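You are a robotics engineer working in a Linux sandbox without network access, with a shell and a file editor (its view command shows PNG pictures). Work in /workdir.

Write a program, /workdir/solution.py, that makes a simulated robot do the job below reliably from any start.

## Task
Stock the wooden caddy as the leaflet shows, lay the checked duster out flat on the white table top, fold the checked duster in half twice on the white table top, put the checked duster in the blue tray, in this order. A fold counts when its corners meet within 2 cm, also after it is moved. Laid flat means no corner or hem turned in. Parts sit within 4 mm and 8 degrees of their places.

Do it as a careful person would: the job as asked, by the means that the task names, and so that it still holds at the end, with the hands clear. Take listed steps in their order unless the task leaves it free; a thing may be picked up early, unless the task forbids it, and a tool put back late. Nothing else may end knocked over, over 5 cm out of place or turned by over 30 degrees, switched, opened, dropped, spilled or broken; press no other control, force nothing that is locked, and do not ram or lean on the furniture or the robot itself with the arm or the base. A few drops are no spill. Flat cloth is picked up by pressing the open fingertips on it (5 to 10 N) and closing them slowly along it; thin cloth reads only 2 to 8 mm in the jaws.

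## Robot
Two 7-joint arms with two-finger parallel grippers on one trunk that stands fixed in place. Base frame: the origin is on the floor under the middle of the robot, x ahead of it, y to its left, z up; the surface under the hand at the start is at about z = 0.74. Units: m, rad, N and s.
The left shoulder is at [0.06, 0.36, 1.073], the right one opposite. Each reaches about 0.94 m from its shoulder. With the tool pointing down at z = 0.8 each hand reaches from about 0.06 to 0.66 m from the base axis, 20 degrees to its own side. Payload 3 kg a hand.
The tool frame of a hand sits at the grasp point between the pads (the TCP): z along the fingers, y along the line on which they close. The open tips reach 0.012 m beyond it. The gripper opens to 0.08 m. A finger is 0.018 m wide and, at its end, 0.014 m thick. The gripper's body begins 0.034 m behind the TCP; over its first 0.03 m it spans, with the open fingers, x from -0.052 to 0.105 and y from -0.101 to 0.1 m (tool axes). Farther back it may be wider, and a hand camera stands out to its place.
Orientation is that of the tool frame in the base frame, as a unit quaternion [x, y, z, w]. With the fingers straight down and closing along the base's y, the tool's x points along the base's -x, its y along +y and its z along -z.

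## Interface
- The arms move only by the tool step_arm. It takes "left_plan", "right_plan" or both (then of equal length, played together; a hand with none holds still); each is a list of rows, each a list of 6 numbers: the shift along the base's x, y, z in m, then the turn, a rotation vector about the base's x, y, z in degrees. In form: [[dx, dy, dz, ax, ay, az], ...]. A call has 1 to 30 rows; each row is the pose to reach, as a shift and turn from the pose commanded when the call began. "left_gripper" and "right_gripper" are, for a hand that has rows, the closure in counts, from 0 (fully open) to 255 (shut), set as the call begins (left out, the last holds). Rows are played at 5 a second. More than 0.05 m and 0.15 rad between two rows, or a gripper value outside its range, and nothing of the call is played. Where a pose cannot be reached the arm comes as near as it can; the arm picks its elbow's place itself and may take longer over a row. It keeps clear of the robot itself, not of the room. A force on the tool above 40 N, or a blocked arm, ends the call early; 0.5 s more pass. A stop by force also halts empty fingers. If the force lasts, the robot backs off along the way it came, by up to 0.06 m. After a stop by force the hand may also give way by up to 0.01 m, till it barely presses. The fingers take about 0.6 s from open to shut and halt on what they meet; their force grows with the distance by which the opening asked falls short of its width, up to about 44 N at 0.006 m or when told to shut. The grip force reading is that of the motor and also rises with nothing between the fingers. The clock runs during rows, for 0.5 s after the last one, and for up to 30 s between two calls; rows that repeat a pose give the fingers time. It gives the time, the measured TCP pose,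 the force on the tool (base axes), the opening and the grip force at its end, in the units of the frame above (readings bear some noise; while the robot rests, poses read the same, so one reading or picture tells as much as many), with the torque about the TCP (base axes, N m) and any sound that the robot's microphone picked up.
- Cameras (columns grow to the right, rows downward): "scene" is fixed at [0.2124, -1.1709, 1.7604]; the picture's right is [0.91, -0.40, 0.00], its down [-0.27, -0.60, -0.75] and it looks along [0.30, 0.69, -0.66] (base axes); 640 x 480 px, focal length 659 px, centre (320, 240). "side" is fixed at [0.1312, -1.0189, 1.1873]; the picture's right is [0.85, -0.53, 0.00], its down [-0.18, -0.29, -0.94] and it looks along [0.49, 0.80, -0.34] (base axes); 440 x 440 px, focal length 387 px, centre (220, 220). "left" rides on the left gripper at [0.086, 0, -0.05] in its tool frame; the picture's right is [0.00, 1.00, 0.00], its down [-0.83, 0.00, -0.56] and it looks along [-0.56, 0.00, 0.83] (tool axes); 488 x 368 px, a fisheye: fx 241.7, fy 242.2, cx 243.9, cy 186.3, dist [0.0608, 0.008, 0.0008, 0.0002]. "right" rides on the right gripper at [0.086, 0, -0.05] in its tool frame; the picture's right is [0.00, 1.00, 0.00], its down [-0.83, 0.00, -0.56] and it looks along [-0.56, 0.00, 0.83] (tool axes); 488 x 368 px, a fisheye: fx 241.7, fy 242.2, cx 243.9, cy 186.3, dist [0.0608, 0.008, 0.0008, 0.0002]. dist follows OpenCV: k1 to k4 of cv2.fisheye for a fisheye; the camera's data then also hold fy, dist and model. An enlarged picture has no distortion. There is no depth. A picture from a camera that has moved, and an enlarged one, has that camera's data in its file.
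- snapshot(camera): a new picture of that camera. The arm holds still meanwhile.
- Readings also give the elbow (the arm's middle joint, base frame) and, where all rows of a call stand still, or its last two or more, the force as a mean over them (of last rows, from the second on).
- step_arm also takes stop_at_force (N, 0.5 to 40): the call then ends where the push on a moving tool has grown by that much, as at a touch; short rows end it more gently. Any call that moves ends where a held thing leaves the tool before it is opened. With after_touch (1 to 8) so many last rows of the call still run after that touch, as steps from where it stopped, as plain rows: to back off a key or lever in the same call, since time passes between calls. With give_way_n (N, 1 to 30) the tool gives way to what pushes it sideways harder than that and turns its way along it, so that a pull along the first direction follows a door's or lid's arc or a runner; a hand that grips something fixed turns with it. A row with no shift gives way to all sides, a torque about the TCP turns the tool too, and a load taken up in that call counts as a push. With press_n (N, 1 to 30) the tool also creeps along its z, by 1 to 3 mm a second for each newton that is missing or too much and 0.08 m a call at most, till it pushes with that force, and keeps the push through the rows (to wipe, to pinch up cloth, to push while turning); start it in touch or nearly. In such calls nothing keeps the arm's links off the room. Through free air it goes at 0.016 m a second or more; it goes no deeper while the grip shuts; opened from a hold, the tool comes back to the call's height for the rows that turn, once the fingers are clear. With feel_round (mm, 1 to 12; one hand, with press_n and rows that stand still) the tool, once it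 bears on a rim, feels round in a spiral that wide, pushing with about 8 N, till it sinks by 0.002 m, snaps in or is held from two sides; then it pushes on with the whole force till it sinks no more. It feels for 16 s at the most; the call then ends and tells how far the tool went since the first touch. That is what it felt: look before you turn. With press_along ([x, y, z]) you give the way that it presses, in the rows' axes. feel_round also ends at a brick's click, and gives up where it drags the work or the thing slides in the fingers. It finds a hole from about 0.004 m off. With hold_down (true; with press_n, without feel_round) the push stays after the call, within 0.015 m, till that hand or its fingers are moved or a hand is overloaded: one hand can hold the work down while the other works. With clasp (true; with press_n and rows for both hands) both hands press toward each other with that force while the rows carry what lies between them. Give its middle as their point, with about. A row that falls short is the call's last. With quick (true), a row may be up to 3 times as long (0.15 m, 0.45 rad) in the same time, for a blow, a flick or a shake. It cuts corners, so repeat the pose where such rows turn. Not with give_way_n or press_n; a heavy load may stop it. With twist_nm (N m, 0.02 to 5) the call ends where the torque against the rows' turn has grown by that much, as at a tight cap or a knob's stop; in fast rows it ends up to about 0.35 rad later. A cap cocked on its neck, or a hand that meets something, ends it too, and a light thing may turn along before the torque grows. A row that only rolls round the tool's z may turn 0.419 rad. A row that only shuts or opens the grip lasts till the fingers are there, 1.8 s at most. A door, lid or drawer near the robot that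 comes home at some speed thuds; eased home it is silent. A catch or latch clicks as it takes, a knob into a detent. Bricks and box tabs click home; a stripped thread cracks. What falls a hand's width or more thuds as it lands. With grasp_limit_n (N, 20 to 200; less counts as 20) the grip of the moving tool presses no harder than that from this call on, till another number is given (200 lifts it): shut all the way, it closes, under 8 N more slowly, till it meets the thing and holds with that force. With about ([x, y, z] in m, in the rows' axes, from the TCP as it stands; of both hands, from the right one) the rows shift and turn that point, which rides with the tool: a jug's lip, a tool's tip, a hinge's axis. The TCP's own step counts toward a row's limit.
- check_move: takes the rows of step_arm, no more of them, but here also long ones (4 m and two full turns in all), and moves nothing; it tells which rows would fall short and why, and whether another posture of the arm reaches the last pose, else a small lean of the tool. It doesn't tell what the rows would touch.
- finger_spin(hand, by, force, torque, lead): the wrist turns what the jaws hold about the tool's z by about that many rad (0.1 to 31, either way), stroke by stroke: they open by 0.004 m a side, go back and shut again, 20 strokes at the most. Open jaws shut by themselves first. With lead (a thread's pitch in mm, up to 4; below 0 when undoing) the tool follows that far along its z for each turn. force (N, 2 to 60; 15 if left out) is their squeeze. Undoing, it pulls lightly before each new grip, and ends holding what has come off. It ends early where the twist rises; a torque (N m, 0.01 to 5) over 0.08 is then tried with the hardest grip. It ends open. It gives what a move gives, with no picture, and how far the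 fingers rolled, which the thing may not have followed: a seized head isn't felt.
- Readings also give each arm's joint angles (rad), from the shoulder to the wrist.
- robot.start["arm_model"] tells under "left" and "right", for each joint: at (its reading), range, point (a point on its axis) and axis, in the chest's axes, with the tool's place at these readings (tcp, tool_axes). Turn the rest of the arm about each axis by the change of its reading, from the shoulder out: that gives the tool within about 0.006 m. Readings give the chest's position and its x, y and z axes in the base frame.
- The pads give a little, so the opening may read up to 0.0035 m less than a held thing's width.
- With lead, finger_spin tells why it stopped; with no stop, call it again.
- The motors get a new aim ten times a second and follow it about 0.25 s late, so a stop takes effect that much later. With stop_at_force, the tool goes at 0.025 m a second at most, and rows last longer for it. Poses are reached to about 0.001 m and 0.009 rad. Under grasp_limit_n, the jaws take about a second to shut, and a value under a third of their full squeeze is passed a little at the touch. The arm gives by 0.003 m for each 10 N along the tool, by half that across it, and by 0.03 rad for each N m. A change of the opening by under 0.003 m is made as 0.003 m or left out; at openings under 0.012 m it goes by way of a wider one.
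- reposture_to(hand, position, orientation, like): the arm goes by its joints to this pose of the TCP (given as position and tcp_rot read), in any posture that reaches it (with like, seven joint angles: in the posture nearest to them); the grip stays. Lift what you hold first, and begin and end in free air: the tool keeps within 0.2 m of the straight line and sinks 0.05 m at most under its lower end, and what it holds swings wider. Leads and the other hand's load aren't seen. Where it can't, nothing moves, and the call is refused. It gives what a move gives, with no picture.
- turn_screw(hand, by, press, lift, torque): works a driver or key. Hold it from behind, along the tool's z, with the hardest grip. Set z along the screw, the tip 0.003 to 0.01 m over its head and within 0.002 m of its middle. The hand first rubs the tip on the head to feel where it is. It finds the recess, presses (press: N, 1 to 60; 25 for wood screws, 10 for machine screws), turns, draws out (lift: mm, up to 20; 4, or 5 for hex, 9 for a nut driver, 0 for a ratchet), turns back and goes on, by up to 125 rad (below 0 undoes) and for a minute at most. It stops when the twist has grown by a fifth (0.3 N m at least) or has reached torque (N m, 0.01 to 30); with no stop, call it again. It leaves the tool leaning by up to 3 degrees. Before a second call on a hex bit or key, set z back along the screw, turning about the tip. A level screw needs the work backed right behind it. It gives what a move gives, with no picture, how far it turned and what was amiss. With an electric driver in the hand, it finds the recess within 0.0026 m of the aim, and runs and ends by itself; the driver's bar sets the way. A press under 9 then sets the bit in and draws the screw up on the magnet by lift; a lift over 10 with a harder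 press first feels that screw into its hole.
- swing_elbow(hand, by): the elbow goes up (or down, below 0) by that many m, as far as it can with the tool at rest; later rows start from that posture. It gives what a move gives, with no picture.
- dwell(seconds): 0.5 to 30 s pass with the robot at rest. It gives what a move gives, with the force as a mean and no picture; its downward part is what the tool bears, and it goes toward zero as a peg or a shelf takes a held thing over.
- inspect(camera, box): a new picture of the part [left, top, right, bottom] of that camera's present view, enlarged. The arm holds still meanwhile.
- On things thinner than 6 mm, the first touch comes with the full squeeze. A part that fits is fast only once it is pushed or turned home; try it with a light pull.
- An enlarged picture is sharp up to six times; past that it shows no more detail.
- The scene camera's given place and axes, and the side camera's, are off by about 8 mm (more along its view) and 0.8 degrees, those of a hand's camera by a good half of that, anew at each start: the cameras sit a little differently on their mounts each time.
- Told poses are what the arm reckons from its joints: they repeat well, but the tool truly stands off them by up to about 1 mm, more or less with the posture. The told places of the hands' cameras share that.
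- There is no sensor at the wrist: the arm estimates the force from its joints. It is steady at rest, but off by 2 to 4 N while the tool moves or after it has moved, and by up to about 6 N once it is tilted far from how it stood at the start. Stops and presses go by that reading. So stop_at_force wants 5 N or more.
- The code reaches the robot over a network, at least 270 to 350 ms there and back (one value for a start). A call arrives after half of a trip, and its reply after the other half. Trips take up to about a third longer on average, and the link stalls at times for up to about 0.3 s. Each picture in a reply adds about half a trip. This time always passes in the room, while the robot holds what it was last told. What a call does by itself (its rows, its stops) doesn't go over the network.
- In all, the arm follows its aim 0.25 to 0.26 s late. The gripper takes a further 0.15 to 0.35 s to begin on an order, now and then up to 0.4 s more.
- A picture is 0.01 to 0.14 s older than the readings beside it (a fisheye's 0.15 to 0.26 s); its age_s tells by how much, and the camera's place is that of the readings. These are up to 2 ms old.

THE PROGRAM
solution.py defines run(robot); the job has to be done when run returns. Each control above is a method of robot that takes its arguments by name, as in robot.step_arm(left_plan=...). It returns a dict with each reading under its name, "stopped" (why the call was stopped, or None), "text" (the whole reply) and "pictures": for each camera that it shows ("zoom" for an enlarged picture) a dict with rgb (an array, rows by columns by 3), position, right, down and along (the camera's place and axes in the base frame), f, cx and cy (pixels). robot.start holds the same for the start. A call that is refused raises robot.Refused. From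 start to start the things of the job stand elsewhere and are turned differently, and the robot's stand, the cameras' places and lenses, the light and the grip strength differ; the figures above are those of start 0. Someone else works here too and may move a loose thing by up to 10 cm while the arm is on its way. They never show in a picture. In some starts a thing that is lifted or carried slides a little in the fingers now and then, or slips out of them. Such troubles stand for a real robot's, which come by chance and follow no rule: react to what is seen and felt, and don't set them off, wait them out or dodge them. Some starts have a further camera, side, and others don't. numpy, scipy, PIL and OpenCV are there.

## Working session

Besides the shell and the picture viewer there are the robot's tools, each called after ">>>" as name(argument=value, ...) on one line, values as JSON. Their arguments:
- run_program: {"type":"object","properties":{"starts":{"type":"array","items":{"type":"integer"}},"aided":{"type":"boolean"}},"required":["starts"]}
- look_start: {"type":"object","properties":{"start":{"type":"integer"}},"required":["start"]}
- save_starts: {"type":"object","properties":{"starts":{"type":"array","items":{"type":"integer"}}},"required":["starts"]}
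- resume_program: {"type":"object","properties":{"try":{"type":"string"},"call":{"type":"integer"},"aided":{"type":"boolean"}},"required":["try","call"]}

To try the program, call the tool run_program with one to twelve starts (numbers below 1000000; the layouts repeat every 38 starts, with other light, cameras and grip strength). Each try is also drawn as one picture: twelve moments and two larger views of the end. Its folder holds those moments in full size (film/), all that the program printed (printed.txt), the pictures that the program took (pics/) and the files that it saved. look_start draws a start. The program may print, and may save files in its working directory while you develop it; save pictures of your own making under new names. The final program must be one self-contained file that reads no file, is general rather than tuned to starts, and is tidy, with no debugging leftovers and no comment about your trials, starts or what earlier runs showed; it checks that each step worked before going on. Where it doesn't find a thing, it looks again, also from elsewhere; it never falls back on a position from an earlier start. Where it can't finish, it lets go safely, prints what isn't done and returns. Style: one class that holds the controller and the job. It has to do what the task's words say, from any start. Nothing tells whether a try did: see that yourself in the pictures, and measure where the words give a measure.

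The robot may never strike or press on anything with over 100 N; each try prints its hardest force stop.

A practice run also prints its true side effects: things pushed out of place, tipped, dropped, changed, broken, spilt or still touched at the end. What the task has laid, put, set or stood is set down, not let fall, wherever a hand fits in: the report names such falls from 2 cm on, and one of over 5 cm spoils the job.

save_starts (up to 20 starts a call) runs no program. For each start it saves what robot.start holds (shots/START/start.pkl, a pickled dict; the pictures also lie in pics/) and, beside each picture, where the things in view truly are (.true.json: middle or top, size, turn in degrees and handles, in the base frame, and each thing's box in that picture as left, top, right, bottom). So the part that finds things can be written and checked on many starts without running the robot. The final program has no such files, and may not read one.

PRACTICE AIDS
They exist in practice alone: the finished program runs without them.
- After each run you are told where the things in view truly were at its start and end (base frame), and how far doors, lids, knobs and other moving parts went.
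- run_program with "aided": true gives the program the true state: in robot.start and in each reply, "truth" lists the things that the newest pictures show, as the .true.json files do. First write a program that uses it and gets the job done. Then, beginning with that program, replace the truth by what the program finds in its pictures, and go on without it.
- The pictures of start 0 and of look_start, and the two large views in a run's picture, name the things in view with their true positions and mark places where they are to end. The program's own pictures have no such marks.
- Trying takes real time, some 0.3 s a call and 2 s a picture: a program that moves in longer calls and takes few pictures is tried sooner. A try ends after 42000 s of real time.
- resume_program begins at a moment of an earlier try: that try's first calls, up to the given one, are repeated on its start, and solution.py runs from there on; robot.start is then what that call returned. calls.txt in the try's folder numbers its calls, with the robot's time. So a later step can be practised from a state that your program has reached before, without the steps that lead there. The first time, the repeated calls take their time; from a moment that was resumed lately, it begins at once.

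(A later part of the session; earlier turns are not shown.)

```bash
cd /workdir && cat src/j_fold.py src/k_run.py
```

```text
    # ------------------------------------------------------------ folding

    @staticmethod
    def ridge_grip(left, right):
        """The hold and the grip of two hands that pinch up one ridge at two spots."""
        ahead = unit(leftward(right - left))
        return (np.array([*(left + right) / 2, bearing(ahead), PINCH_Z + 0.007]),
                {hand: np.array([0.0, SIDE[hand] * length(left - right) / 2, np.pi / 2]) for hand in HANDS})

    def see_edge(self, outline):
        """Correct the table's place by where the last view of the duster shows its near edge."""
        widths = to_local(self.table, self.duster)[1] + np.arange(-0.3, 0.3, 0.005)
        points = at_height(grid([-TABLE_HALF[0]], widths), 0.0)
        points = points[length(to_base(self.table, points[:, :2])[:, None] - outline).min(1) > 0.015]
        pose, share = fit_edges(self.duster_view, np.stack([points, points + [0, 0.001, 0]], 1),
                                upright(at_height(self.table, TABLE_Z), self.table[2]), [0.01, 0, 0, 0, 0, 0.01], (9, 5, 3))
        print("  edge", to_local(self.table, pose[:2, 3])[0], bearing(pose[:2, 0]) - self.table[2], share)
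        if share > 0.5:
            self.table = np.array([*pose[:2, 3], bearing(pose[:2, 0])])

    def see_sheet(self, half):
        """The duster's corners, anticlockwise from the far left one. It must be a neat sheet of these half sides."""
        outline = self.see_duster()
        self.see_edge(outline)
        corners = corners_of(outline, half)
        excess = length(corners - np.roll(corners, -1, 0)) - np.tile(2 * half, 2)
        print("  excess", excess * 1000)
        if np.abs(excess - 0.002).max() > 0.015:
            raise RuntimeError("its corners are not where they belong")
        return np.roll(corners, 2 * ((corners[0] - corners[1]) @ heading(self.table[2] - 0.7) < 0), 0)

    def plan_shove(self, start, goal, half):
        """Plan to press on a sheet and slide it from one place to another, on a bow that keeps it off other things.

        One hand turns the folded duster; a larger sheet takes both.
        """
        turn, (along, across) = wrap(goal[2] - start[2]), np.maximum(half - 0.05, 0.085)
        shares = np.linspace(0, 1, 2 + int(abs(turn) / 0.2))[:, None]
        bows = grid([0.0, -0.06, -0.12], [0.0, -0.06, 0.06, -0.12, 0.12, -0.2], [0.0])[:, None]
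        ways = (start + shares * [*(goal - start)[:2], turn]
                + to_base([0, 0, self.table[2]], bows + [half[1], 0, 0]) * np.sqrt(shares - shares ** 2))
        room = self.free_room(to_base(ways[:, 1:, None], along_sides(rectangle(half))), 1).min((1, 2))
        pairs = [[(back * along, side * across, np.pi / 2) for side in (1, -1)] for back in (-1, -0.6, -0.3, 0) if abs(turn) < 0.4]
        pairs += [[(share * along, 0, 0), (-other * along, 0, 0)] for share, other in grid([1, 0.6], [1, 0.6])]
        grips = [dict(zip(HANDS, np.array(pair[::way]))) for pair in pairs for way in (1, -1)]
        if half.max() < DUSTER_HALF[1]:
            grips = [{hand: np.array([0, 0, yaw])} for yaw in (0.0, 0.7, -0.7) for hand in HANDS]
        options = []
        for (rank, grip), (places, cost) in itertools.product(enumerate(grips), zip(ways, length(bows[:, 0]) - 8 * room.clip(None, 0.03))):
            tracks = tracks_of(grip, np.c_[places, np.full(len(places), PINCH_Z + 0.009)])
            stretch = max(length(track[:, :2] - self.arms[hand]["points"][0, :2]).max() for hand, track in tracks.items())
            if len(grip) == 1 or (tracks["left"] - tracks["right"])[:, 1].mean() > 0:
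                options.append((0.1 * rank + cost + 4 * max(stretch - 0.79, 0), tracks))
        plans = (self.plan_pinches(tracks, FULL_OPEN, pressed=range(len(shares)))
                 for _, tracks in sorted(options, key=lambda option: option[0]))
        return next(filter(None, plans), None)

    def shove(self, start, goal, half):
        """Slide a sheet of these half sides from one place to another."""
        self.slide(self.cheapest([self.plan_shove(start, goal, half)]), FULL_OPEN)
        self.duster = goal[:2]

    def plan_fold(self, corners, stagger=0.0):
        """Plan to hook up a sheet's near hem at the table's edge, carry it over and lay it on the far one.

        If the far hem is hard to reach, the hands first draw the sheet a way off the table.
        """
        ahead, span = heading(self.table[2]), (corners[0] - corners[1] + corners[3] - corners[2]) / 2
        excess = length(corners[::3] - [self.arms[hand]["points"][0, :2] for hand in HANDS]).max() - FOLD_REACH
        for draw in dict.fromkeys(np.clip([excess, 1.0, 0.0], 0.0, 0.35 * length(span))):
            choices = {hand: [] for hand in HANDS}
            for hand, near, far in zip(HANDS, corners[1:3], corners[::3]):
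                inward = -SIDE[hand] * leftward(ahead)
                edge = near + HOOK_INSET * inward - (to_local(self.table, near)[0] + TABLE_HALF[0]) * ahead
                way = ((far - edge) @ ahead - HOOK_DEPTH) * ahead + (span @ inward) * inward + stagger * leftward(ahead)
                for yaw, lean in grid([-np.pi / 2, np.pi / 2], [0.0, 0.2, -0.2, 0.4, -0.4]):
                    hook = [tool_pose(at_height(edge + depth * ahead, TABLE_Z + up), self.table[2] + yaw, HOOK_TILT * ahead + lean * inward)
                            for depth, up in (*HOOK_TRACK, HOOK_TRACK[-1] - [draw, 0])]
                    carry = [self.reaching(hand, at_height(edge + share * way + (more - draw) * ahead, PINCH_Z + up), self.table[2] + yaw,
                                           -lean * SIDE[hand] * np.sign(yaw))
                             for share, more, up in ((0, 0.04, 0.035), (0.5, 0.0, 0.49 * length(way)), (1, -0.03, 0.04), (1, 0.0, 0.01), (1, 0.035, 0.011), (1, 0.035, HOVER))]
                    choices[hand].append((2 * abs(lean), hook + carry))
            plan = self.plan(choices, FULL_OPEN, 0.0, swings=(0.0, -0.5, 0.5, -1.0, 1.0, -1.4, 1.4))
            if plan:
                self.draw = draw
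                return plan
        return None

    def fold_spot(self, half):
        """A place for a sheet of these half sides, its near hem just over the table's edge, at which the hands can fold it."""
        middle = max(to_local(self.table, self.work_spot(clear=0.36))[1], -0.15)
        for place in self.on_table([half[0] - OVERHANG - TABLE_HALF[0]], middle + np.array(sorted(np.arange(-0.18, 0.2, 0.03), key=abs)), [0.0]):
            corners = to_base(place, rectangle(half))
            if self.free_room(along_sides(corners), 1).min() > 0.02 and self.plan_fold(corners):
                return place
        raise RuntimeError("there is no place at which the hands can fold it")

    def line_up(self, half, goal):
        """Slide the duster, a sheet of these half sides, till its near hem lies just over the table's edge. Gives its corners."""
        for attempt in range(6):
            corners = self.see_sheet(half)
            misses = to_local(goal, corners[1:3])[:, 0] + half[0]
            print("  overhangs", (OVERHANG - misses) * 1000)
            if np.abs(misses).max() < 0.002 + 0.0003 * attempt and length(corners.mean(0) - goal[:2]) < 0.015:
                return corners
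            yaw = bearing(leftward(corners[2] - corners[1]))
            self.shove(to_base([*corners[1:3].mean(0), yaw], [half[0], 0.0, yaw]), goal, half)
        raise RuntimeError("it would not lie along the table's edge")

    def drift(self, corners, drawn):
        """The pose by which a sheet's far end has strayed, as the hands see it, from where a level shift would take it."""
        place = np.array([*corners[::3].mean(0), self.table[2]])
        spots = at_height(grid(np.arange(-0.09, 0.035, 0.006), np.arange(-0.19, 0.19, 0.006)), TABLE_Z + 0.004)
        before = np.clip(redness(sample(self.duster_view, to_base(place, spots))), 0, 0.6)
        layers = [(view, np.where(self.on_fittings(view), np.float32("nan"), np.clip(redness(view["image"]), 0, 0.6)))
                  for view in map(self.look, HANDS)]

        def likeness(places, _):
            now = [sample(view, to_base(places[:, None], spots), layer) for view, layer in layers]
            return np.nansum((np.array(now) - 0.2) * (before - np.nanmean(before)), 0)

        place[:2] += drawn
        offsets = np.linspace(-0.04, 0.04, 11)
        found, marks = best_place(likeness, place + grid(offsets, offsets, np.linspace(-0.15, 0.15, 7)), 0.008, 0.0005, 0.16)
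        print("  drift", to_local(place, found) * 1000, round(found[2] - place[2], 3), marks.mean() / np.nanvar(before))
        return upright(at_height(found, 0.0), found[2]) @ np.linalg.inv(upright(at_height(place, 0.0), place[2]))

    def hook(self, plan, thickness):
        """Lift a hem with the outer fingers and shut the jaws on it. Unless they then hold that much, it is laid back."""
        self.take_up(plan)
        self.note_fold("start", plan)
        self.follow(plan, 0, 2, 0.015, opening=FULL_OPEN)
        self.follow(plan, 2, 5, 0.004)
        for k, opening in enumerate(np.linspace(FULL_OPEN, 0.0, 5)[1:], 5):
            self.follow(plan, k, k + 1, 0.003, opening=opening, grasp_limit_n=200)
        self.note_fold("shut", plan)
        if min(map(self.opening, HANDS)) > thickness:
            return True
        print("Trouble hook missed")
        self.set_jaws(plan, 0.03)
        self.nudge(dict.fromkeys(plan, -0.035 * heading(self.table[2])), exact=False)
        self.withdraw(plan)
        return False

    def fold(self, half, thickness, stagger=0.0):
        """Fold the duster, a sheet of these half sides and at least this thickness, across its length."""
        goal = self.fold_spot(half)
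        for farther in (0.0, 0.002, 0.004):
            corners = self.line_up(half, to_base(goal, [-farther, 0.0, goal[2]]))
            plan = self.cheapest([self.plan_fold(corners, stagger)])
            if self.hook(plan, thickness):
                break
        else:
            raise RuntimeError("its hem could not be taken")
        self.folded = True
        self.follow(plan, 9, 10, 0.01)
        self.note_fold("drawn", plan)
        self.follow(plan, 10, 12, 0.012)
        drift = self.drift(corners, (plan["left"]["path"][9] - plan["left"]["path"][8])[:2, 3])
        for way in plan.values():
            way["path"] = list(drift @ way["path"])
        self.note_fold("apex", plan)
        self.follow(plan, 11, -2, 0.012, exact=False)
        self.note_fold("over", plan)
        self.duster = np.mean([self.aim[hand][:2, 3] for hand in HANDS], 0) - 0.4 * half[0] * heading(goal[2])
        self.set_jaws(plan, 0.03)
        self.follow(plan, -2, -1, 0.01, exact=False)
        self.withdraw(plan)
        self.note_fold("end", plan)

    def turn_round(self):
        """Turn the folded duster so that its last fold is its far side, and bring it near the table's edge."""
        corners = self.see_sheet(QUARTER_HALF)
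        along = to_local(self.table, self.work_spot(0.12, 0.25))[1]
        self.shove(np.array([*corners.mean(0), bearing(corners[0] - corners[1])]),
                   self.on_table([QUARTER_HALF[0] + 0.05 - TABLE_HALF[0]], [along], [np.pi])[0], QUARTER_HALF)

    # ------------------------------------------------------------ the tray

    def plan_drag(self, goal):
        """Plan to take the tray by one of its walls and draw it to a place."""
        start, self.tray = self.tray, None
        rows = np.array([[*place, TABLE_Z + TRAY_HEIGHT - 0.008]
                         for place in (start, (*goal[:2], start[2] + wrap(2 * (goal[2] - start[2])) / 2))])
        plans = [self.plan_pinches(tracks_of({hand: np.array([*heading(way) * (TRAY_HALF - 0.002), way + np.pi / 2])},
                                             rows), 0.04, pressed=())
                 for hand in HANDS for way in np.arange(0, 4, 1 + within(start, TRAY_HALF, self.duster)) * np.pi / 2]
        self.tray = start
        return self.cheapest(plans)

    def see_tray(self):
        """Find the tray anew, from close by or, failing that, over the whole table."""
        view = self.look_at(self.tray, 0.36, slant=0.15)
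        if not (view is not None and self.find_tray([view]) or self.find_tray(self.survey())):
            raise RuntimeError("the tray was not found")

    def drag_tray(self, goal):
        """Draw the tray over the table to a place, and see that it stands there."""
        for _ in range(4):
            if length(self.tray[:2] - goal[:2]) < 0.015 and abs(wrap(2 * (self.tray[2] - goal[2]))) < 0.2:
                return
            plan = self.plan_drag(goal)
            self.take_up(plan)
            self.move({hand: [way["path"][0], shifted(way["path"][1], 0.03)] for hand, way in plan.items()}, opening=0.04)
            if not self.follow(plan, 1, 2, 0.005, stop_at_force=8):
                self.set_jaws(plan, 0.0, grasp_limit_n=200)
                self.follow(plan, 2, 3, 0.02)
                self.tray = goal
            self.let_go(plan, 0.04)
            self.see_tray()
        raise RuntimeError("the tray would not go to its place")

    def plan_stow(self, corners, tray):
        """Plan to pinch the folded duster behind its last fold and draw it in over the near rim of a tray."""
        left, right = corners[::3]
        yaw = bearing(leftward(right - left))
        edge = to_base([*left, yaw], [0.0, to_local([*left, yaw], corners.mean(0))[1], yaw])
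        hold, grip = self.ridge_grip(*to_base(edge, [[-0.05, way * (DUSTER_HALF[0] / 2 - 0.022)] for way in (1, -1)]))
        yaw += wrap(2 * (tray[2] - yaw)) / 2
        wall = to_base([*tray[:2], yaw], [-TRAY_HALF[0], 0.0, yaw])
        rows = [[*to_base(place, [ahead, 0.0, place[2]]), PINCH_Z + up] for place, ahead, up in (
            (hold, 0.0, 0.007), (hold, -0.018, 0.05), (hold, -0.03, 0.116), (wall, -0.04, 0.116), (wall, -0.04, 0.071),
            (wall, 0.0, 0.066), (wall, 0.04, 0.04), (wall, 0.09, 0.03), (wall, 0.19, 0.028), (wall, 0.172, 0.011))]
        now, self.tray = self.tray, tray
        plan = self.plan_pinches(tracks_of(grip, np.array(rows)), FULL_OPEN, pressed=(0, -1))
        self.tray = now
        return plan

    def stow(self, home):
        """Put the folded duster in the tray: at its home if both hands get there, else beside the duster."""
        corners = self.see_sheet(QUARTER_HALF)
        along = to_local(self.table, corners)[:, 1].min() - TRAY_HALF[1]
        for place in [home, *self.on_table([-0.19, -0.15, -0.23], along - np.array([0.025, 0.05]), [0.0, -0.2, 0.2, -0.4])]:
            if side_gap(block(place, TRAY_HALF, 0), along_sides(corners)).min() > 0.02 and self.plan_stow(corners, place):
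                break
        else:
            raise RuntimeError("the hands cannot reach into the tray")
        self.drag_tray(place)
        plan = self.cheapest([self.plan_stow(self.see_sheet(QUARTER_HALF), self.tray)])
        self.pinch(plan, FULL_OPEN, 12)
        self.follow(plan, 2, 6, 0.02, settle=2)
        self.check_hold(plan)
        self.follow(plan, 6, -2, 0.015)
        self.follow(plan, -2, -1, 0.008)
        self.duster = self.tray[:2]
        self.work_jaws(plan, FULL_OPEN, 12)
        self.withdraw(plan)
        if not within(self.tray, TRAY_HALF + 0.005, self.see_sheet(QUARTER_HALF)).all():
            raise RuntimeError("it does not lie in the tray")

    # ------------------------------------------------------------ the job

    def stock_caddy(self):
        """Seat all the parts, in the leaflet's order."""
        self.get_bearings()
        for step in STOCK:
            try:
                self.stock_part(step)
            except RuntimeError as trouble:
                raise RuntimeError(f"the {step.colour} {step.shape.name}: {trouble}") from trouble

    def put_duster_away(self, home):
        """Lay the duster flat, fold it twice and stow it. After a mishap it is laid flat anew."""
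        for _ in range(6):
            self.lay_flat()
            print("STAGE flat")
            try:
                self.fold(DUSTER_HALF, THINNEST, -0.002)
                self.fold(FOLDED_HALF, DOUBLE)
                self.turn_round()
                self.stow(home)
                print("STAGE stowed", spread(TC(self)) if self.truth else 0)
                return
            except RuntimeError as trouble:
                print(f"Trouble with the duster: {trouble}")
                self.put_down()
        raise RuntimeError("it would not stay folded")

    def tidy_duster(self):
        """Draw the tray aside to make room, put the duster away in it and draw it back."""
        self.duster, self.heap = self.duster if self.heap else self.work_spot(), []
        self.see_tray()
        home = self.home = self.tray
        self.drag_tray(self.on_table([-0.15], [-0.54], [0.0])[0])
        try:
            self.put_duster_away(home)
        finally:
            self.drag_tray(home)
        self.see_sheet(QUARTER_HALF)
        print("STAGE home", spread(TC(self)) if self.truth else 0)
```

```bash
cd /workdir && cat src/g_look.py src/i_flat.py dev/hook.py dev/f5.py
```

```text
    # ------------------------------------------------------------ seeing the duster

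    def on_fittings(self, view):
        """The pixels of a view that the stocked caddy and the leaflet take up."""
        return covered(view, [hull_of_block(block(self.caddy, BOARD_HALF, POST_Z))]) | self.on_leaflet(view)

    def duster_outline(self, views):
        """The duster's outline (anticlockwise, a point every 2 mm) in views, and whether the last shows it whole."""
        raster = level_grid(self.table, 0.8, 0.002, TABLE_Z + 0.002)
        layers = []
        for view in views:
            layer = sample(view, raster, np.where(self.on_fittings(view), np.float32("nan"), redness(view["image"])))
            layer[unit(view["frame"][:3, 3] - raster)[..., 2] < 0.55] = np.nan
            layers.append(layer - np.nanpercentile(layer[within(self.table, TABLE_HALF, raster) & (layer > -0.1)], 35))
        red = np.fmin.reduce(layers)
        checks = cv2.morphologyEx(np.uint8(red > 0.09), cv2.MORPH_OPEN, disc(1))
        border = largest_patch(checks, 12)
        if len(border[0]) < 130:
            return None, False
        return evenly(raster[border][:, :2], 0.002), not ndimage.maximum_filter(np.isnan(layers[-1]), 11)[border].any()

    @staticmethod
    def sharpen(view, outline):
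        """An outline drawn anew from an enlarged view, in which even the cream checks are warmer than the table."""
        raster = level_grid(outline.mean(0), 0.36, 0.0015, TABLE_Z + 0.002)
        red, green, blue = np.moveaxis(np.log(sample(view, raster, cv2.GaussianBlur(view["image"], (0, 0), 1.2)) + 8), -1, 0)
        inside = cv2.fillPoly(np.zeros(red.shape, np.uint8), [np.int32((outline - raster[0, 0, :2]) / 0.0015)], 1)
        near, tones = cv2.dilate(inside, disc(13)) > 0, np.nan_to_num(np.dstack([red - blue, -green]))
        tones -= np.median(tones[~near & (red > 4.4)], 0)
        bare = np.float32(~near & (np.abs(tones) < [0.08, 0.4]).all(-1))[..., None].repeat(2, -1)
        tones -= cv2.GaussianBlur(tones * bare, (0, 0), 12) / (cv2.GaussianBlur(bare, (0, 0), 12) + 1e-3)
        warmth, shade = np.moveaxis(tones, -1, 0)
        warm = warmth > np.maximum(0.3 * cv2.dilate(warmth, disc(3)), np.maximum(0.35 * shade, 0.035))
        cloth = cv2.morphologyEx(np.uint8(np.where(np.isnan(red), inside, near & warm)), cv2.MORPH_OPEN, disc(1))
        return evenly(raster[largest_patch(cloth, 8)][:, :2], 0.002)

    def see_duster(self):
        """The duster's outline, seen from above where it last lay or, failing that, sought over the whole table."""
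        views, outline = [], None
        for turn, beyond in ((0.0, 0.04), (0.0, 0.07), (-0.8, 0.04), (0.8, 0.0), (-1.4, 0.07)):
            yaw = self.table[2] + turn
            view = self.look_at(self.duster + beyond * heading(yaw), 0.47, slant=0.15 + 2 * beyond, yaw=yaw)
            views += [] if view is None else [view]
            outline, whole = self.duster_outline(views) if views else (None, False)
            if outline is None:
                outline, whole = self.duster_outline(self.survey(0.05 * turn))[0], False
            if outline is not None:
                self.duster = (outline.min(0) + outline.max(0)) / 2
            if whole:
                views = [self.enlarge(view, at_height(self.duster, TABLE_Z), length(outline - self.duster).max() + 0.02)]
                outline = self.sharpen(views[0], outline)
                break
        if outline is None:
            raise RuntimeError("the duster was not found")
        self.note_duster(views, outline)
        self.duster_view = views[-1]
        return outline

    # ------------------------------------------------------------ laying the duster flat

    def trail(self, tips, span):
        """Lift the duster by one tip, so that it untwists, and trail it out on the table."""
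        grips = [(np.array([*to_base(tip[:3], [-0.04, 0.0, tip[2]]), PINCH_Z + 0.01]), {hand: np.zeros(3)}, {"on": 0.7 * rank})
                 for rank, tip in enumerate(tips[:3]) for hand in HANDS]
        _, plan, end = self.plan_lay(grips, LONGEST_HANG, 0.14, span, (LONGEST_HANG, 0.05, 0.02))
        print("  act tr")
        self.pinch(plan, span, 8)
        self.follow(plan, 2, 6, 0.03, settle=6)
        self.follow(plan, 6, -1, 0.025)
        self.duster = to_base(end, [-0.2, 0.0])
        self.let_go(plan, TIP_SPAN)

    def plan_spread(self, hold, span):
        """Plan to lay the duster out from a hold. A whole hem is let go beyond the edge, where it cannot turn in."""
        grips = []
        for way, back in itertools.product((1, -1), (False, True)):
            place, grip = self.ridge_grip(*hold.spots[::way])
            if back:
                place[2], grip = wrap(place[2] + np.pi), {hand: -pinch for hand, pinch in grip.items()}
            grips.append((place, grip, {"out": 0.0, "in": 5.0, "on": 7.0} if hold.opened else {"in": 0.0, "on": 2.0}))
        width = max(length(hold.spots[0] - hold.spots[1]) + 2 * INSET, 2 * DUSTER_HALF[1])
        return self.plan_lay(grips, hold.hang, width, span, (0.08, 0.04, 0.012))

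    def pull_taut(self, plan, station, end):
        """Draw the hands apart till the cloth between them is taut, and widen the rest of their plan to match."""
        across = unit(self.aim["left"][:2, 3] - self.aim["right"][:2, 3])
        shifts = {}
        for hand in HANDS:
            arm = self.aim[hand][:2, 3] - self.arms[hand]["points"][0, :2]
            shifts[hand] = 0.06 * SIDE[hand] * across
            shifts[hand] *= length(arm + shifts[hand]) < max(0.72, length(arm) + 0.005)
        if self.nudge(shifts, 0.005, stop_at_force=5):
            self.nudge({hand: -0.006 * SIDE[hand] * across for hand in HANDS})
        self.check_hold(HANDS)
        print("  taut %.3f" % length(self.aim["left"][:2, 3] - self.aim["right"][:2, 3]))
        balls, choices = self.gripper_balls(TIP_SPAN), []
        for aside in np.arange(-0.08, 0.09, 0.02):
            paths = {hand: [shifted(pose, 0.0, (self.aim[hand] - way["path"][station])[:2, 3] + aside * leftward(heading(end[2])))
                            for pose in way["path"]] for hand, way in plan.items()}
            centres = np.array([transform(pose, balls[:, :3]) for path in paths.values() for pose in path[station:]])
            choices.append((min((gap(self.obstacles(), centres) - balls[:, 3]).min(), 0.01) - 0.01 * abs(aside), paths))
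        for hand, path in max(choices, key=lambda choice: choice[0])[1].items():
            plan[hand]["path"] = path

    def spread(self, hold, plan, end, span):
        """Lift the duster with both hands as planned, pull it taut between them and draw it out on the table."""
        print("  act %s%.1f" % ("W" if hold.opened else "H", hold.merit), end)
        self.pinch(plan, span, 8)
        self.follow(plan, 2, 6, 0.03, settle=2)
        self.pull_taut(plan, 5, end)
        self.note_hang()
        self.follow(plan, 6, -3, 0.02)
        self.follow(plan, -3, -1, 0.01)
        self.duster = to_base(end, [-hold.hang / 2, 0.0])
        self.let_go(plan, TIP_SPAN)

    def plan_slide(self, outline):
        """If the duster hangs open over the table's edge, a plan to press on its far corners and slide it in."""
        depths, widths = (to_local(self.table, outline) + [TABLE_HALF[0], 0.0]).T
        for back in (0.06, 0.035, 0.1, 0.14) if depths.min() < 0.006 and depths.max() > 0.13 else ():
            across = widths[np.abs(depths.max() - back - depths) < 0.02]
            if np.ptp(across) > 0.29:
                tracks, full = [], 2 * DUSTER_HALF[int(np.ptp(across) > 0.34)]
                for side in (1, -1):
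                    along = (across.min() + across.max()) / 2 + side * max(np.ptp(across) / 2 - 0.045, 0.125)
                    shift = np.clip(full + EDGE_GAP - depths[np.abs(widths - along) < 0.02].max(), 0.02, 0.1)
                    rows = np.array([[0.0, 0.0, 0.0], [shift, 0.004 * side, 0.0]]) + [depths.max() - back - TABLE_HALF[0], along, self.table[2]]
                    tracks.append(np.c_[to_base(self.table, rows), [PINCH_Z + 0.008] * 2])
                plan = self.plan_pinches(dict(zip(HANDS, tracks)), SLIDE_SPAN, pressed=(0, 1))
                if plan and self.free_room(outline + shift * heading(self.table[2]), 1).min() > 0.005:
                    return plan
        return None

    def open_up(self, outline, marks, held, misses, chance):
        """Lift the duster and lay it down more open. What hung free the last time is better than the spots held.

        chance tells how much of the choice is left to the dice. After misses the jaws open wider, a little aside.
        """
        def doubt(spots):
            return sum(length(spots - spot).min() < 0.07 for spot in held) ** 2 + chance * self.dice.random()

        best, most, span = None, 0.3, RETRY_SPANS[misses % len(RETRY_SPANS)]
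        aside = self.dice.uniform(-0.006, 0.006, (2, 2)) * min(misses, 2)
        holds = [hold._replace(merit=hold.merit - 0.16 * (doubt(hold.spots) - chance / 2), spots=hold.spots + aside)
                 for hold in holds_of(self.duster_view, outline, marks, self.table) if not self.folded]
        print("  holds", *["%.2f%s" % (hold.merit, "W" * int(hold.opened)) for hold in holds])
        for hold in sorted(holds, key=lambda hold: -hold.merit):
            if hold.merit > most + 0.1:
                with suppress(RuntimeError):
                    cost, *how = self.plan_spread(hold, span)
                    if hold.merit - 0.08 * cost > most:
                        best, most = (hold, *how), hold.merit - 0.08 * cost
        if best is not None:
            self.spread(*best, span)
        else:
            tips = sorted(tips_of(outline), key=lambda tip: tip[3] + doubt(tip[:2]) - 10 * length(tip[:2] - self.duster))
            self.trail(tips, FULL_OPEN if self.folded else span)
        self.folded = False

    def lay_flat(self):
        """Open the duster up till it lies flat."""
        held, misses = [], 0
        for attempt in range(self.rounds):
            outline = self.see_duster()
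            marks, inward = hem_marks(self.duster_view, outline), misses < 2 and self.plan_slide(outline)
            if not inward and lies_flat(outline, marks, 0.0005 * max(attempt - 8, 0)):
                print("  flat True")
                return
            try:
                if inward:
                    print("  act sl")
                    self.slide(inward, SLIDE_SPAN)
                else:
                    self.open_up(outline, marks, held, misses, 2 * misses + 0.2 * attempt)
                held, misses = [pose[:2, 3] for pose in self.aim.values() if pose[2, 3] < CARRY_Z + HOVER and not inward], 0
            except RuntimeError as trouble:
                print(f"Trouble in laying the duster out: {trouble}")
                self.put_down()
                misses += 1
        raise RuntimeError("it would not lie flat")

import sys, time, pickle, traceback
def setup(robot):
    sys.stdout=open('log.txt','w',buffering=1); np.set_printoptions(precision=4,suppress=True,linewidth=200)
    job=Job(robot); job.t0=time.time(); job.ncall=0; job.truth={}
    order=job.order
    def logged(control,**a):
        r=order(control,**a); job.ncall+=1
        for t in r.get('truth') or []:
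            o=job.truth.get(t['name']); job.truth[t['name']]=t
            if o and 'centre' in t and 'tape' not in t['name'] and length(np.subtract(o['centre'],t['centre']))>0.012 and max(o['centre'][2],t['centre'][2])<(0.8 if 'leaf' not in t['name'] else 2): print('  MOVED',t['name'],o['centre'],t['centre'],o.get('yaw'),t.get('yaw'),'tilt',t.get('tilt'))
        if r.get('truth'): job.truths=r['truth']
        H=[h for h in HANDS if h+'_plan' in a or a.get('hand')==h]
        print('#%d %.1f/%.0f'%(job.ncall,job.readings['t'],time.time()-job.t0),control[:4],a.get('camera',''),*[f"{h[0]} n{len(a.get(h+'_plan',[]))} p{job.readings[h+'_position']} f{job.readings[h+'_contact_force']} w{job.opening(h)}" for h in H],
              'dq %.2f'%np.abs(job.joints(a['hand'])-a['like']).max() if 'like' in a else '',*[k for k in a if k in('press_n','stop_at_force','feel_round')],r.get('stopped') or '')
        return r
    job.order=logged
    def note_held(view,held,step):
        c=transform(view['tool']@held,[0,0,step.shape.height/2]); T=[t for t in getattr(job,'truths',[]) if step.shape.name in t['name'] and step.colour in t['name']]
        if T:
            t=min(T,key=lambda t:length(t['centre']-c)); d=(t['centre']-c)@(view['tool']@held)[:3,:3]
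            if length(d)>0.003 or t['tilt']>3:
                print('  SLID',d*1000,t['tilt']); job.saved.setdefault('slid',[]).append((view,held,step[0],step[1][0],t))
    def note_trouble(step):
        job.order('snapshot',camera='scene')
        print('  TRUTH',[(t['centre'],t['tilt']) for t in getattr(job,'truths',[]) if step.shape.name in t['name'] and step.colour in t['name']])
    def note_stray(views,step,spot):
        T=[t for t in getattr(job,'truths',[]) if step.shape.name in t['name'] and step.colour in t['name']]
        print('  STRAY TRUTH',[(t['centre'],t['tilt']) for t in T]); job.nstray=getattr(job,'nstray',0)+1
        dump('stray%d'%job.nstray,dict(views=views,step=STOCK.index(step),spot=spot,truth=T,state=state(job),wide=getattr(job,'wide',None)))
    spots=job.stray_spots
    def stray_spots(views,colour): job.wide=views; return spots(views,colour)
    job.stray_spots=stray_spots
    def note_duster(views,outline):
        job.ndust=getattr(job,'ndust',0)+1; d=job.truth.get('checked duster')
        if d: D=np.array(d['own_corners']); print('  DUSTER',job.ndust,D[:,:2].tolist(),'adj',np.round(length(D-np.roll(D,-1,0))*1000),d['top_z'],d['lies_open'])
        dump('dust%02d'%job.ndust,dict(views=[{k:v for k,v in w.items() if k!='whole'} for w in views],outline=outline,truth=d,state=state(job),call=job.ncall))
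    def note_fold(tag,plan):
        if not job.truth or tag=='drawn': return
        for h in HANDS if tag in('shut','over') else ['right'] if tag=='drawn' else []: job.order('inspect',camera=h,box=[144,130,344,330])
        if tag=='end': return
        F=np.array([*to_base(job.table,[-TABLE_HALF[0],0]),job.table[2]]); D=TC(job); X=np.c_[to_local(F,D),D[:,2]-TABLE_Z]*1000
        if tag=='start': job.corder=np.lexsort((-X[:,1],X[:,0]>100)); job.cmid=X[:,1].mean()
        print('  P',tag,np.round(X[job.corder]-[0,job.cmid,0]).astype(int).tolist(),*['%s %s w%.1f'%(h[0],np.round(np.r_[to_local(F,job.pose(h)[:3,3]),job.pose(h)[2,3]-PINCH_Z]*1000-[0,job.cmid,0]),job.opening(h)*1000) for h in HANDS],'draw %d'%(1000*job.draw))
    job.note_fold=note_fold; job.span,job.press=0.07,10; job.rounds=10
    job.note_duster=note_duster; job.note_hang=job.note_action=lambda:None
    job.note_stray=note_stray; job.note_held=note_held; job.note_trouble=note_trouble
    return job
def pack(x):
    if isinstance(x,dict): return {k:(v.astype(np.float16) if k in('image','whole') else pack(v)) for k,v in x.items()}
    if isinstance(x,(list,tuple)): return [pack(v) for v in x]
    return x
def dump(name,x): pickle.dump(pack(x),open(name+'.pkl','wb'))
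def state(j):
    d={k:getattr(j,k,None) for k in ('table','tray','leaflet','caddy','heap','duster','home','mount','gains','rest','arms')}
    d['loose']=[(p.colour,p.shape.name,p.spot,p.axis) for p in j.loose]; d['seated']=[STOCK.index(p) for p in j.seated]; return d
def restore(j,d):
    SH={s.name:s for s in (SPOOL,POT,ROLL)}
    for k,v in d.items(): setattr(j,k,v)
    j.loose=[Part(c,SH[n],np.array(s),np.array(a)) for c,n,s,a in d['loose']]; j.seated=[STOCK[i] for i in d['seated']]
def resume(robot):
    import base64
    st=robot.start
    if 'left_position' not in st: st=dict(st,**robot.dwell(seconds=0.5))
    S=pickle.loads(base64.b64decode(STATES)); key=min(S,key=lambda k:np.abs(np.r_[st['left_position'],st['right_position']]-k).sum())
    Job.arm_model=lambda s,h:S[key]['arms'][h]
    class R:
        start=st
        def __getattr__(s,k): return getattr(robot,k)
    job=setup(R()); restore(job,S[key]); return job
def duster(job,cam='scene'):
    job.order('snapshot',camera=cam); d=job.truth['checked duster']; print('   duster',d['own_corners'],d['top_z'],d['lies_open']); return np.array(d['own_corners'])
def spread(C): return length(C[:,None]-C).max()
def layers(job,yaw,tag):
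    job.order('snapshot',camera='scene'); d=job.truth['checked duster']; D=np.array(d['own_corners']); R=np.c_[to_local([*D.mean(0)[:2],yaw],D),D[:,2]-D[:,2].mean()]
    print('  L',tag,np.round(R*1000).astype(int).tolist(),'adj',np.round(length(D-np.roll(D,-1,0))*1000),'max %.0f'%(1000*spread(D)),d['top_z'],d['lies_open']); return D
def watch(job,zoom=None):
    order=job.order
    def watched(control,**a):
        r=order(control,**a)
        if control=='step_arm':
            l,q=job.pose('left')[:3,3],job.pose('right')[:3,3]
            if zoom:
                for h in HANDS: order('inspect',camera=h,box=zoom)
            else: order('snapshot',camera='scene')
            d=job.truth['checked duster']; D=np.array(d['own_corners'])
            print('  W%d'%job.ncall,np.round(np.c_[to_local([*(l+q)[:2]/2,bearing(-leftward((l-q)[:2]))],D),D[:,2]-l[2]]*1000).astype(int).tolist(),d['top_z'],'z%.3f'%l[2],[job.opening(h) for h in HANDS])
        return r
    job.order=watched
def shot(job,size=0.25,cams=('scene',)):
    c=np.mean([job.pose(h)[:3,3] for h in HANDS if job.pose(h)[2,3]<1.0 or job.opening(h)<0.02] or [at_height(job.duster,0.8)],0)-[0,0,0.05]
    for cam in cams:
        if cam not in job.saved: job.saved[cam]=job.look(cam)
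        v=job.saved[cam]; half=size*v['focal'][0]/length(c-v['frame'][:3,3])
        Job.order(job,'inspect',camera=cam,box=np.round(np.clip(project(v,c)+[[-half],[half]],0,v['image'].shape[1::-1])).astype(int).ravel().tolist())
def film(job,size=0.22,cams=('scene',)):
    order=job.order
    def filmed(control,**a):
        r=order(control,**a)
        if control=='step_arm': shot(job,size,cams)
        return r
    job.order=filmed
def TC(job): return np.array(job.truth['checked duster']['own_corners'])
def ACW(job):
    D=TC(job)[:,:2]; return D if leftward(D[1]-D[0])@(D[2]-D[1])>0 else D[::-1]
def close(job,p,yaw,h=0.2,slant=0.8,r=0.1):
    v=job.look_at(np.array(p[:2]),h,slant=slant,yaw=yaw)
    if v is not None: job.enlarge(v,at_height(p[:2],TABLE_Z),r)
class Enough(BaseException): pass
def run(robot):
    job=setup(robot); note=job.note_duster; job.rounds=30; job.draw=0
    def counted(*a):
        note(*a)
        if time.time()-job.t0>3600 and not job.folded or job.ndust>60: job.drag_tray=lambda g:None; raise Enough
    job.note_duster=counted
    try:
        job.stock_caddy(); print('STAGE stocked',job.ncall); dump('stocked',state(job))
        job.tidy_duster()
        for h in HANDS: job.park(h)
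    except Enough: pass
    except Exception: traceback.print_exc(file=sys.stdout)
    dump('state',state(job))
```

```bash
cd /workdir && cat src/c_control.py
```

```text
class Job:
    """The controller of the two arms, and the job that it does.

    A step that cannot go on raises RuntimeError; its caller tries again or gives up.
    """

    def __init__(self, robot):
        self.robot = robot
        self.readings = dict(robot.start)
        self.arms = {hand: self.arm_model(hand) for hand in HANDS}
        self.aim = {hand: self.pose(hand) for hand in HANDS}
        self.mount = {hand: np.eye(4) for hand in HANDS}
        self.rest, self.gains, self.saved = {}, {}, {}
        self.table = self.tray = self.leaflet = self.caddy = self.duster = self.duster_view = None
        self.loose, self.seated, self.heap, self.blocked = [], [], [], []
        self.folded = False
        self.dice = np.random.default_rng(0)
        self.load = {hand: np.empty((0, 4)) for hand in HANDS}

    # ------------------------------------------------------------ readings and moves

    def pose(self, hand):
        """The measured pose of a hand."""
        return rigid(Rotation.from_quat(self.readings[hand + "_tcp_rot"]).as_matrix(),
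                     self.readings[hand + "_position"])

    def joints(self, hand):
        """The measured joint angles of an arm."""
        return np.array(self.readings[hand + "_joint angles"], float)

    def opening(self, hand):
        """The measured gap between a hand's pads."""
        return float(self.readings[hand + "_gripper_width"])

    def order(self, control, **arguments):
        """Call one of the robot's controls and keep its readings."""
        try:
            reply = getattr(self.robot, control)(**arguments)
        except self.robot.Refused as refusal:
            raise RuntimeError(f"{control} was refused: {refusal}") from refusal
        self.readings.update(reply)
        return reply

    def move(self, paths, step=0.04, settle=0, opening=None, exact=True, **options):
        """Take hands along straight lines through their waypoints, in step.

        Returns whether a touch ended the move. Without options that ask for
        touch, a stop raises RuntimeError, and so does a missed goal of an exact move.
        """
        rows = subdivide({hand: np.array([[self.aim[hand], *path, *path[-1:] * settle]])
                          for hand, path in paths.items()}, step, 0.14)
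        for first in range(1, next(iter(rows.values())).shape[1], 30):
            arguments = dict(options)
            for hand in paths:
                poses, start = rows[hand][0, first:first + 30], self.aim[hand]
                arguments[hand + "_plan"] = np.hstack([poses[:, :3, 3] - start[:3, 3],
                                                       np.degrees(turn_between(start, poses))]).tolist()
                if opening is not None:
                    arguments[hand + "_gripper"] = int(round(255 * (1 - opening / FULL_OPEN)))
            reply = self.order("step_arm", **arguments)
            short = "out of reach" in reply["text"]
            for hand in paths:
                strayed = reply["stopped"] or short or "press_n" in options
                self.aim[hand] = self.pose(hand) if strayed else rows[hand][0, first:first + 30][-1]
            if (short and exact) or (reply["stopped"] and not {"stop_at_force", "press_n"} & set(options)):
                raise RuntimeError(reply["stopped"] or "a pose was out of reach")
            if reply["stopped"]:
                return True
        return False

    def set_jaws(self, hands, opening, **options):
        """Open or shut the jaws of hands that stay where they are. Returns whether a touch cut that short."""
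        return self.move({hand: [self.aim[hand]] for hand in hands}, opening=opening, **options)

    def route(self, hand, postures, goal):
        """The room on, and the stations of, an arm's best way to the joint angles goal from the arms' postures."""
        start, other = postures[hand], postures[OTHER[hand]]
        if np.abs(goal - start).max() < 0.02:
            return 1.0, []
        ends = np.array([start, goal])
        routes = [[]]
        for rise in (0.07, 0.16):
            raised = np.array([shifted(pose, rise) for pose in self.flange(hand, ends)])
            above = self.solve(hand, ends, raised, 8)[0]
            routes += [[above[0]], [above[1]], [above[0], above[1]]]
        if hand in self.rest:
            routes += [[self.rest[hand]], [above[0], self.rest[hand], above[1]]]
        rooms = [self.route_room(hand, [start, *route, goal], other) for route in routes]
        chosen = next(route for route, room in zip(routes, rooms) if room >= min(0.025, max(rooms) - 0.002))
        return max(rooms) - min(0.002, self.route_room(hand, [start, start], other) - 0.002), [*chosen, goal]

    def stations(self, orders):
        """The way through free air by the first roomy one of orders, all lists of (hand, joint angles), or None."""
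        best, most = None, 0.0
        for order in orders:
            postures, stations, least = {hand: self.joints(hand) for hand in HANDS}, [], 1.0
            for hand, goal in order:
                room, route = self.route(hand, postures, goal)
                postures[hand], least = goal, min(least, room)
                stations += [(hand, posture) for posture in route]
            if least >= most:
                best, most = stations, least + 0.003
            if most > 0.02:
                break
        return best

    def travel(self, *orders):
        """Take the arms through free air by one of orders. Where they are hemmed in, they draw back first."""
        for _ in range(3):
            stations = self.stations(orders)
            if stations is not None:
                try:
                    for hand, posture in stations:
                        self.reposture(hand, posture)
                    return
                except RuntimeError as trouble:
                    if not isinstance(trouble.__cause__, self.robot.Refused):
                        raise
            self.draw_back()
        raise RuntimeError("the arms have no free way")

    def draw_back(self):
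        """Raise the hands over the things on the table and take them a little toward where they wait."""
        paths = {}
        for hand, posture in self.rest.items():
            way, up = (self.flange(hand, posture[None])[0] - self.aim[hand])[:2, 3], max(CARRY_Z - self.aim[hand][2, 3], 0)
            paths[hand] = [shifted(self.aim[hand], up), shifted(self.aim[hand], up + 0.02, min(length(way), 0.08) * unit(way))]
        if paths:
            self.move(paths)

    def reposture(self, hand, posture):
        """Turn an arm's joints evenly to a posture, in two legs if the tool would swing wide."""
        joints = np.linspace(self.joints(hand), posture, 13)
        poses = self.flange(hand, joints)
        tips = poses[:, :3, 3]
        if (min(tips[[0, -1], 2]) - tips[:, 2].min() > 0.035
                or length(tips - np.linspace(tips[0], tips[-1], 13)).max() > 0.15):
            self.reposture(hand, joints[6])
        reply = self.order("reposture_to", hand=hand, position=tips[-1].tolist(), like=posture.tolist(),
                           orientation=Rotation.from_matrix(poses[-1, :3, :3]).as_quat().tolist())
        self.aim[hand] = self.pose(hand) if reply["stopped"] else poses[-1]
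        if reply["stopped"]:
            raise RuntimeError(reply["stopped"])

    def park(self, hand):
        """Draw an arm back to its own side, clear of the work."""
        if hand not in self.rest:
            shoulder, side = self.arms[hand]["points"][0, :2], SIDE[hand]
            choices = [(abs(swing - 0.6) + 4 * reach,
                        [tool_pose(at_height(shoulder + reach * heading(side * swing), TABLE_Z + 0.3), side * swing)])
                       for swing in np.arange(-0.6, 0.9, 0.15) for reach in (0.33, 0.39)]
            found = self.plan({hand: choices}, margin=0.04)
            if found is None:
                raise RuntimeError(f"the {hand} arm has no place to wait")
            self.rest[hand] = found[hand]["posture"]
        self.travel([(hand, self.rest[hand])])

    # ------------------------------------------------------------ arm model and planning

    def arm_model(self, hand):
        """The joints of an arm in the base frame, and balls that fill its links."""
        told = self.robot.start["arm_model"][hand]
        chest = rigid(np.transpose(self.robot.start["chest axes"]), self.robot.start["chest position"])
        points, axes = transform(chest, told["point"]), unit(np.array(told["axis"]) @ chest[:3, :3].T)
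        tool = chest @ rigid(Rotation.from_matrix(np.transpose(told["tool_axes"])).as_matrix(), told["tcp"])
        upper = unit(points[2] - points[1])
        fore = axes[4] * np.sign(axes[4] @ (points[4] - points[3]))
        inward, fingers = -SIDE[hand] * axes[5], tool[:3, 2]
        hub = tool[:3, 3] + fingers * ((points[5] - tool[:3, 3]) @ fingers)
        balls = [(2, points[1] + along * upper, 0.06) for along in (0.12, 0.22)]
        balls += [(3, points[3] + across * axes[3], 0.057) for across in (-0.06, 0.0, 0.06)]
        balls += [(4, points[4] - back * fore + across * inward, radius) for back, across, radius in (
            (0.29, 0.0, 0.06), (0.22, 0.0, 0.06), (0.17, 0.045, 0.05), (0.12, 0.075, 0.038),
            (0.07, 0.085, 0.038), (0.0, 0.08, 0.052), (0.0, 0.04, 0.05), (0.0, -0.005, 0.05))]
        balls += [(5, hub + along * fingers, 0.047) for along in (-0.035, 0.0, 0.04, 0.075)]
        low, high = np.transpose(told["range"])
        return {"zero": np.array(told["at"]), "low": low + 0.04, "high": high - 0.04, "points": points, "axes": axes,
                "tool": tool, "links": np.array([ball[0] for ball in balls]),
                "balls": np.array([[*ball[1], ball[2]] for ball in balls])}

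    @staticmethod
    def gripper_balls(opening):
        """Balls (x, y, z, radius in the tool frame) that fill the gripper; the fingers come first."""
        fingers = [(0.0, side * (opening / 2 + out), z, radius)
                   for out, z, radius in ((0.007, 0.004, 0.0085), (0.008, -0.008, 0.009),
                                          (0.013, -0.02, 0.01), (0.016, -0.032, 0.012)) for side in (-1, 1)]
        body = [(0.0, y, -0.057, 0.023) for y in np.linspace(-0.081, 0.081, 9)]
        body += [(0.0, y, -0.09, 0.026) for y in np.linspace(-0.078, 0.078, 5)]
        fittings = [(-0.034, 0.0, -0.064, 0.024), (0.089, 0.0, -0.067, 0.021), (0.056, 0.0, -0.087, 0.014),
                    (-0.048, 0.048, -0.135, 0.026), (-0.048, -0.048, -0.135, 0.026)]
        return np.array(fingers + body + fittings)

    def link_frames(self, hand, joints):
        """How each link has moved from the model's posture, for rows of joint angles."""
        arm = self.arms[hand]
        turns = (joints - arm["zero"])[..., None] * arm["axes"]
        frames = np.zeros((len(joints), 7, 4, 4))
        frames[..., :3, :3] = Rotation.from_rotvec(turns.reshape(-1, 3)).as_matrix().reshape(-1, 7, 3, 3)
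        frames[..., :3, 3] = arm["points"] - np.einsum("nkij,kj->nki", frames[..., :3, :3], arm["points"])
        frames[..., 3, 3] = 1
        for k in range(1, 7):
            frames[:, k] = frames[:, k - 1] @ frames[:, k]
        return frames

    def flange(self, hand, joints):
        """The tool poses for rows of joint angles."""
        return self.link_frames(hand, joints)[:, 6] @ self.arms[hand]["tool"]

    def body(self, hand, joints, opening, laden=False):
        """Centres (per row of joint angles) and radii of the balls of gripper, arm and, if laden, what it holds."""
        arm, gripper = self.arms[hand], self.gripper_balls(opening)
        gripper = np.vstack([gripper, self.load[hand]]) if laden else gripper
        centres = np.vstack([transform(arm["tool"], gripper[:, :3]), arm["balls"][:, :3]])
        frames = self.link_frames(hand, joints)[:, np.r_[np.full(len(gripper), 6), arm["links"]], :3]
        return (np.einsum("nkij,kj->nki", frames[..., :3], centres) + frames[..., 3],
                np.r_[gripper[:, 3], arm["balls"][:, 3]])

    def solve(self, hand, joints, goals, rounds):
        """Move rows of joint angles by the least change toward poses; also tells which get there."""
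        arm = self.arms[hand]
        for remaining in range(rounds, -1, -1):
            frames = self.link_frames(hand, joints)
            tools = frames[:, 6] @ arm["tool"]
            error = np.hstack([goals[:, :3, 3] - tools[:, :3, 3], 0.3 * turn_between(tools, goals)])
            if remaining == 0 or np.abs(error).max() < 1e-5:
                break
            axes = np.einsum("nkij,kj->nki", frames[..., :3, :3], arm["axes"])
            points = np.einsum("nkij,kj->nki", frames[..., :3, :3], arm["points"]) + frames[..., :3, 3]
            rates = np.concatenate([np.cross(axes, tools[:, None, :3, 3] - points), 0.3 * axes], 2)
            normal = rates.transpose(0, 2, 1) @ rates + 1e-4 * np.eye(6)
            change = (rates @ np.linalg.solve(normal, error[..., None]))[..., 0]
            change /= np.maximum(np.abs(change).max(1, keepdims=True) / 0.5, 1)
            joints = np.clip(joints + change, arm["low"], arm["high"])
        wrist = frames[:, 4, :3, :3] @ arm["points"][4] + frames[:, 4, :3, 3]
        return joints, (length(error) < 0.001) & (length(wrist - arm["points"][0]) < 0.711)

    def obstacles(self, without=None):
        """All that the arms must keep off but the table top; without is a part to leave out."""
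        found = [block([*to_base(self.table, way * (TABLE_HALF + WALL_GAP + 2)), self.table[2]], (2, 2), 3.0)
                 for way in np.eye(2)]
        if self.leaflet is None:
            found.append(block([*to_base(self.table, [0.22, 0]), self.table[2]], (0.12, TABLE_HALF[1]),
                               TABLE_Z + LEAFLET_HEIGHT))
        for share in np.linspace(0, 1, 8, endpoint=False) if self.leaflet is not None else ():
            front = share * LEAFLET_SETBACK
            found.append(block([*to_base(self.leaflet, [(front + LEAFLET_DEPTH) / 2, 0]), self.leaflet[2]],
                               ((LEAFLET_DEPTH - front) / 2, LEAFLET_HALF_WIDTH),
                               TABLE_Z + (share + 0.125) * LEAFLET_HEIGHT))
        for way in np.vstack([np.eye(2), -np.eye(2)]) if self.tray is not None else ():
            found.append(block([*to_base(self.tray, way * (TRAY_HALF - 0.002)), self.tray[2]],
                               np.where(way, 0.002, TRAY_HALF), TABLE_Z + TRAY_HEIGHT))
        return found + self.caddy_obstacles(without)

    def room(self, centres, radii, obstacles):
        """How far rows of balls keep from obstacles, from the robot's stand and, the fingers apart, from the table."""
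        tops = gap([block(self.table, TABLE_HALF, TABLE_Z), block((0, 0, 0), STAND_HALF, TABLE_Z + 0.01)], centres) - radii
        columns = [block([*arm["points"][0, :2], 0], (0, 0), arm["points"][0, 2] - 0.1, COLUMN_RADIUS)
                   for arm in self.arms.values()]
        return np.minimum((gap([*obstacles, *columns], centres) - radii).min(-1), tops[..., 8:].min(-1))

    @staticmethod
    def room_between(first, second):
        """How far two arms, each given as centres and radii, keep apart beyond what the robot demands."""
        distance = length(first[0][..., :, None, :] - second[0][..., None, :, :])
        return (distance - first[1][:, None] - second[1]).min((-1, -2)) - 0.025

    def route_room(self, hand, postures, other):
        """The least room on an arm's way by the joints through postures, the other arm being in a posture."""
        joints = np.vstack([np.linspace(start, end, 24) for start, end in zip(postures, postures[1:])])
        centres, radii = body = self.body(hand, joints, self.opening(hand), laden=True)
        return min(self.room(*body, self.obstacles()).min(), (centres[..., 2] - radii).min() - TABLE_Z,
                   self.room_between(body, self.body(OTHER[hand], other[None], FULL_OPEN)).min())

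    def trace(self, hand, paths, elbows):
        """The joint angles along finely cut paths, and which of the paths the arm can follow."""
        side, first = SIDE[hand], paths[:, 0]
        toward = bearing(first[:, :2, 3] - 0.2 * first[:, :2, 2] - self.arms[hand]["points"][0, :2])
        roll = side * (bearing(first[:, :2, 1] - leftward(first[:, :2, 0])) - np.pi / 2 - toward)
        middle = (self.arms[hand]["low"][6] + self.arms[hand]["high"][6]) / 2
        joints = np.tile([0.0, 0.4, 0.0, 1.9, 0.0, 0.9, 0.0], (len(paths), 1))
        joints[:, 0], joints[:, 2] = -side * toward - 0.8 * elbows, elbows
        joints[:, 6] = middle + wrap(roll - middle)
        joints, able = self.solve(hand, joints, first, 14)
        course = np.repeat(joints[:, None], paths.shape[1], 1)
        for k in range(1, paths.shape[1]):
            live = np.flatnonzero(able)
            if len(live):
                course[live, k], able[live] = self.solve(hand, course[live, k - 1], paths[live, k], 3)
        return course, able

    def plan(self, choices, opening=FULL_OPEN, margin=0.01, obstacles=None, swings=(0.0, -0.7, 0.7)):
        """The cheapest of each hand's (cost, waypoints) choices that the arms can follow together.

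        Gives, per hand, the choice's index, path, cost and starting posture, or None.
        """
        obstacles = self.obstacles() if obstacles is None else obstacles
        fine = subdivide({hand: np.array([path for _, path in options]) for hand, options in choices.items()},
                         0.06, 0.35)
        ranked = {}
        for hand, options in choices.items():
            index, elbows = np.tile(np.arange(len(options)), len(swings)), np.repeat(swings, len(options))
            course, able = self.trace(hand, fine[hand][index], elbows)
            if not able.any():
                return None
            course, index, elbows = course[able], index[able], elbows[able]
            centres, radii = self.body(hand, course.reshape(-1, 7), opening)
            centres = centres.reshape(*course.shape[:2], -1, 3)
            room = self.room(centres, radii, obstacles).min(1)
            cost = (np.array([options[i][0] for i in index]) + 0.2 * np.abs(elbows)
                    + 40 * np.maximum(margin + 0.012 - room, 0) + 0.02 * length(course[:, 0] - self.joints(hand)))
            ranked[hand] = [{"index": index[i], "path": options[index[i]][1], "cost": cost[i],
                             "posture": course[i, 0], "body": (centres[i], radii)}
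                            for i in np.argsort(cost) if room[i] >= margin][:40]
        for picks in sorted(itertools.product(*ranked.values()), key=lambda ps: sum(p["cost"] for p in ps)):
            bodies = [pick["body"] for pick in picks]
            idle = OTHER[next(iter(choices))]
            if len(picks) == 1:
                bodies.append(self.body(idle, self.rest.get(idle, self.joints(idle))[None], FULL_OPEN))
            if self.room_between(*[(c[:1], r) for c, r in bodies]).min() > 0.005 \
                    and self.room_between(*bodies).min() > 0.005:
                return dict(zip(choices, picks))
        return None

    @staticmethod
    def cost_of(plan):
        """What a plan costs in all."""
        return sum(way["cost"] for way in plan.values())

    def cheapest(self, plans):
        """The cheapest of plans, of which some may be None."""
        best = min(filter(None, plans), key=self.cost_of, default=None)
        if best is None:
            raise RuntimeError("no hand can get there")
        return best

    def take_up(self, plan):
        """Bring the arms to the start of a plan; an arm that has no part in it waits aside."""
        for hand in HANDS:
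            if hand not in plan:
                self.park(hand)
        orders = list(itertools.permutations([(hand, way["posture"]) for hand, way in plan.items()]))
        self.travel(*orders, *([(order[-1][0], self.rest[order[-1][0]]), *order] for order in orders))
```

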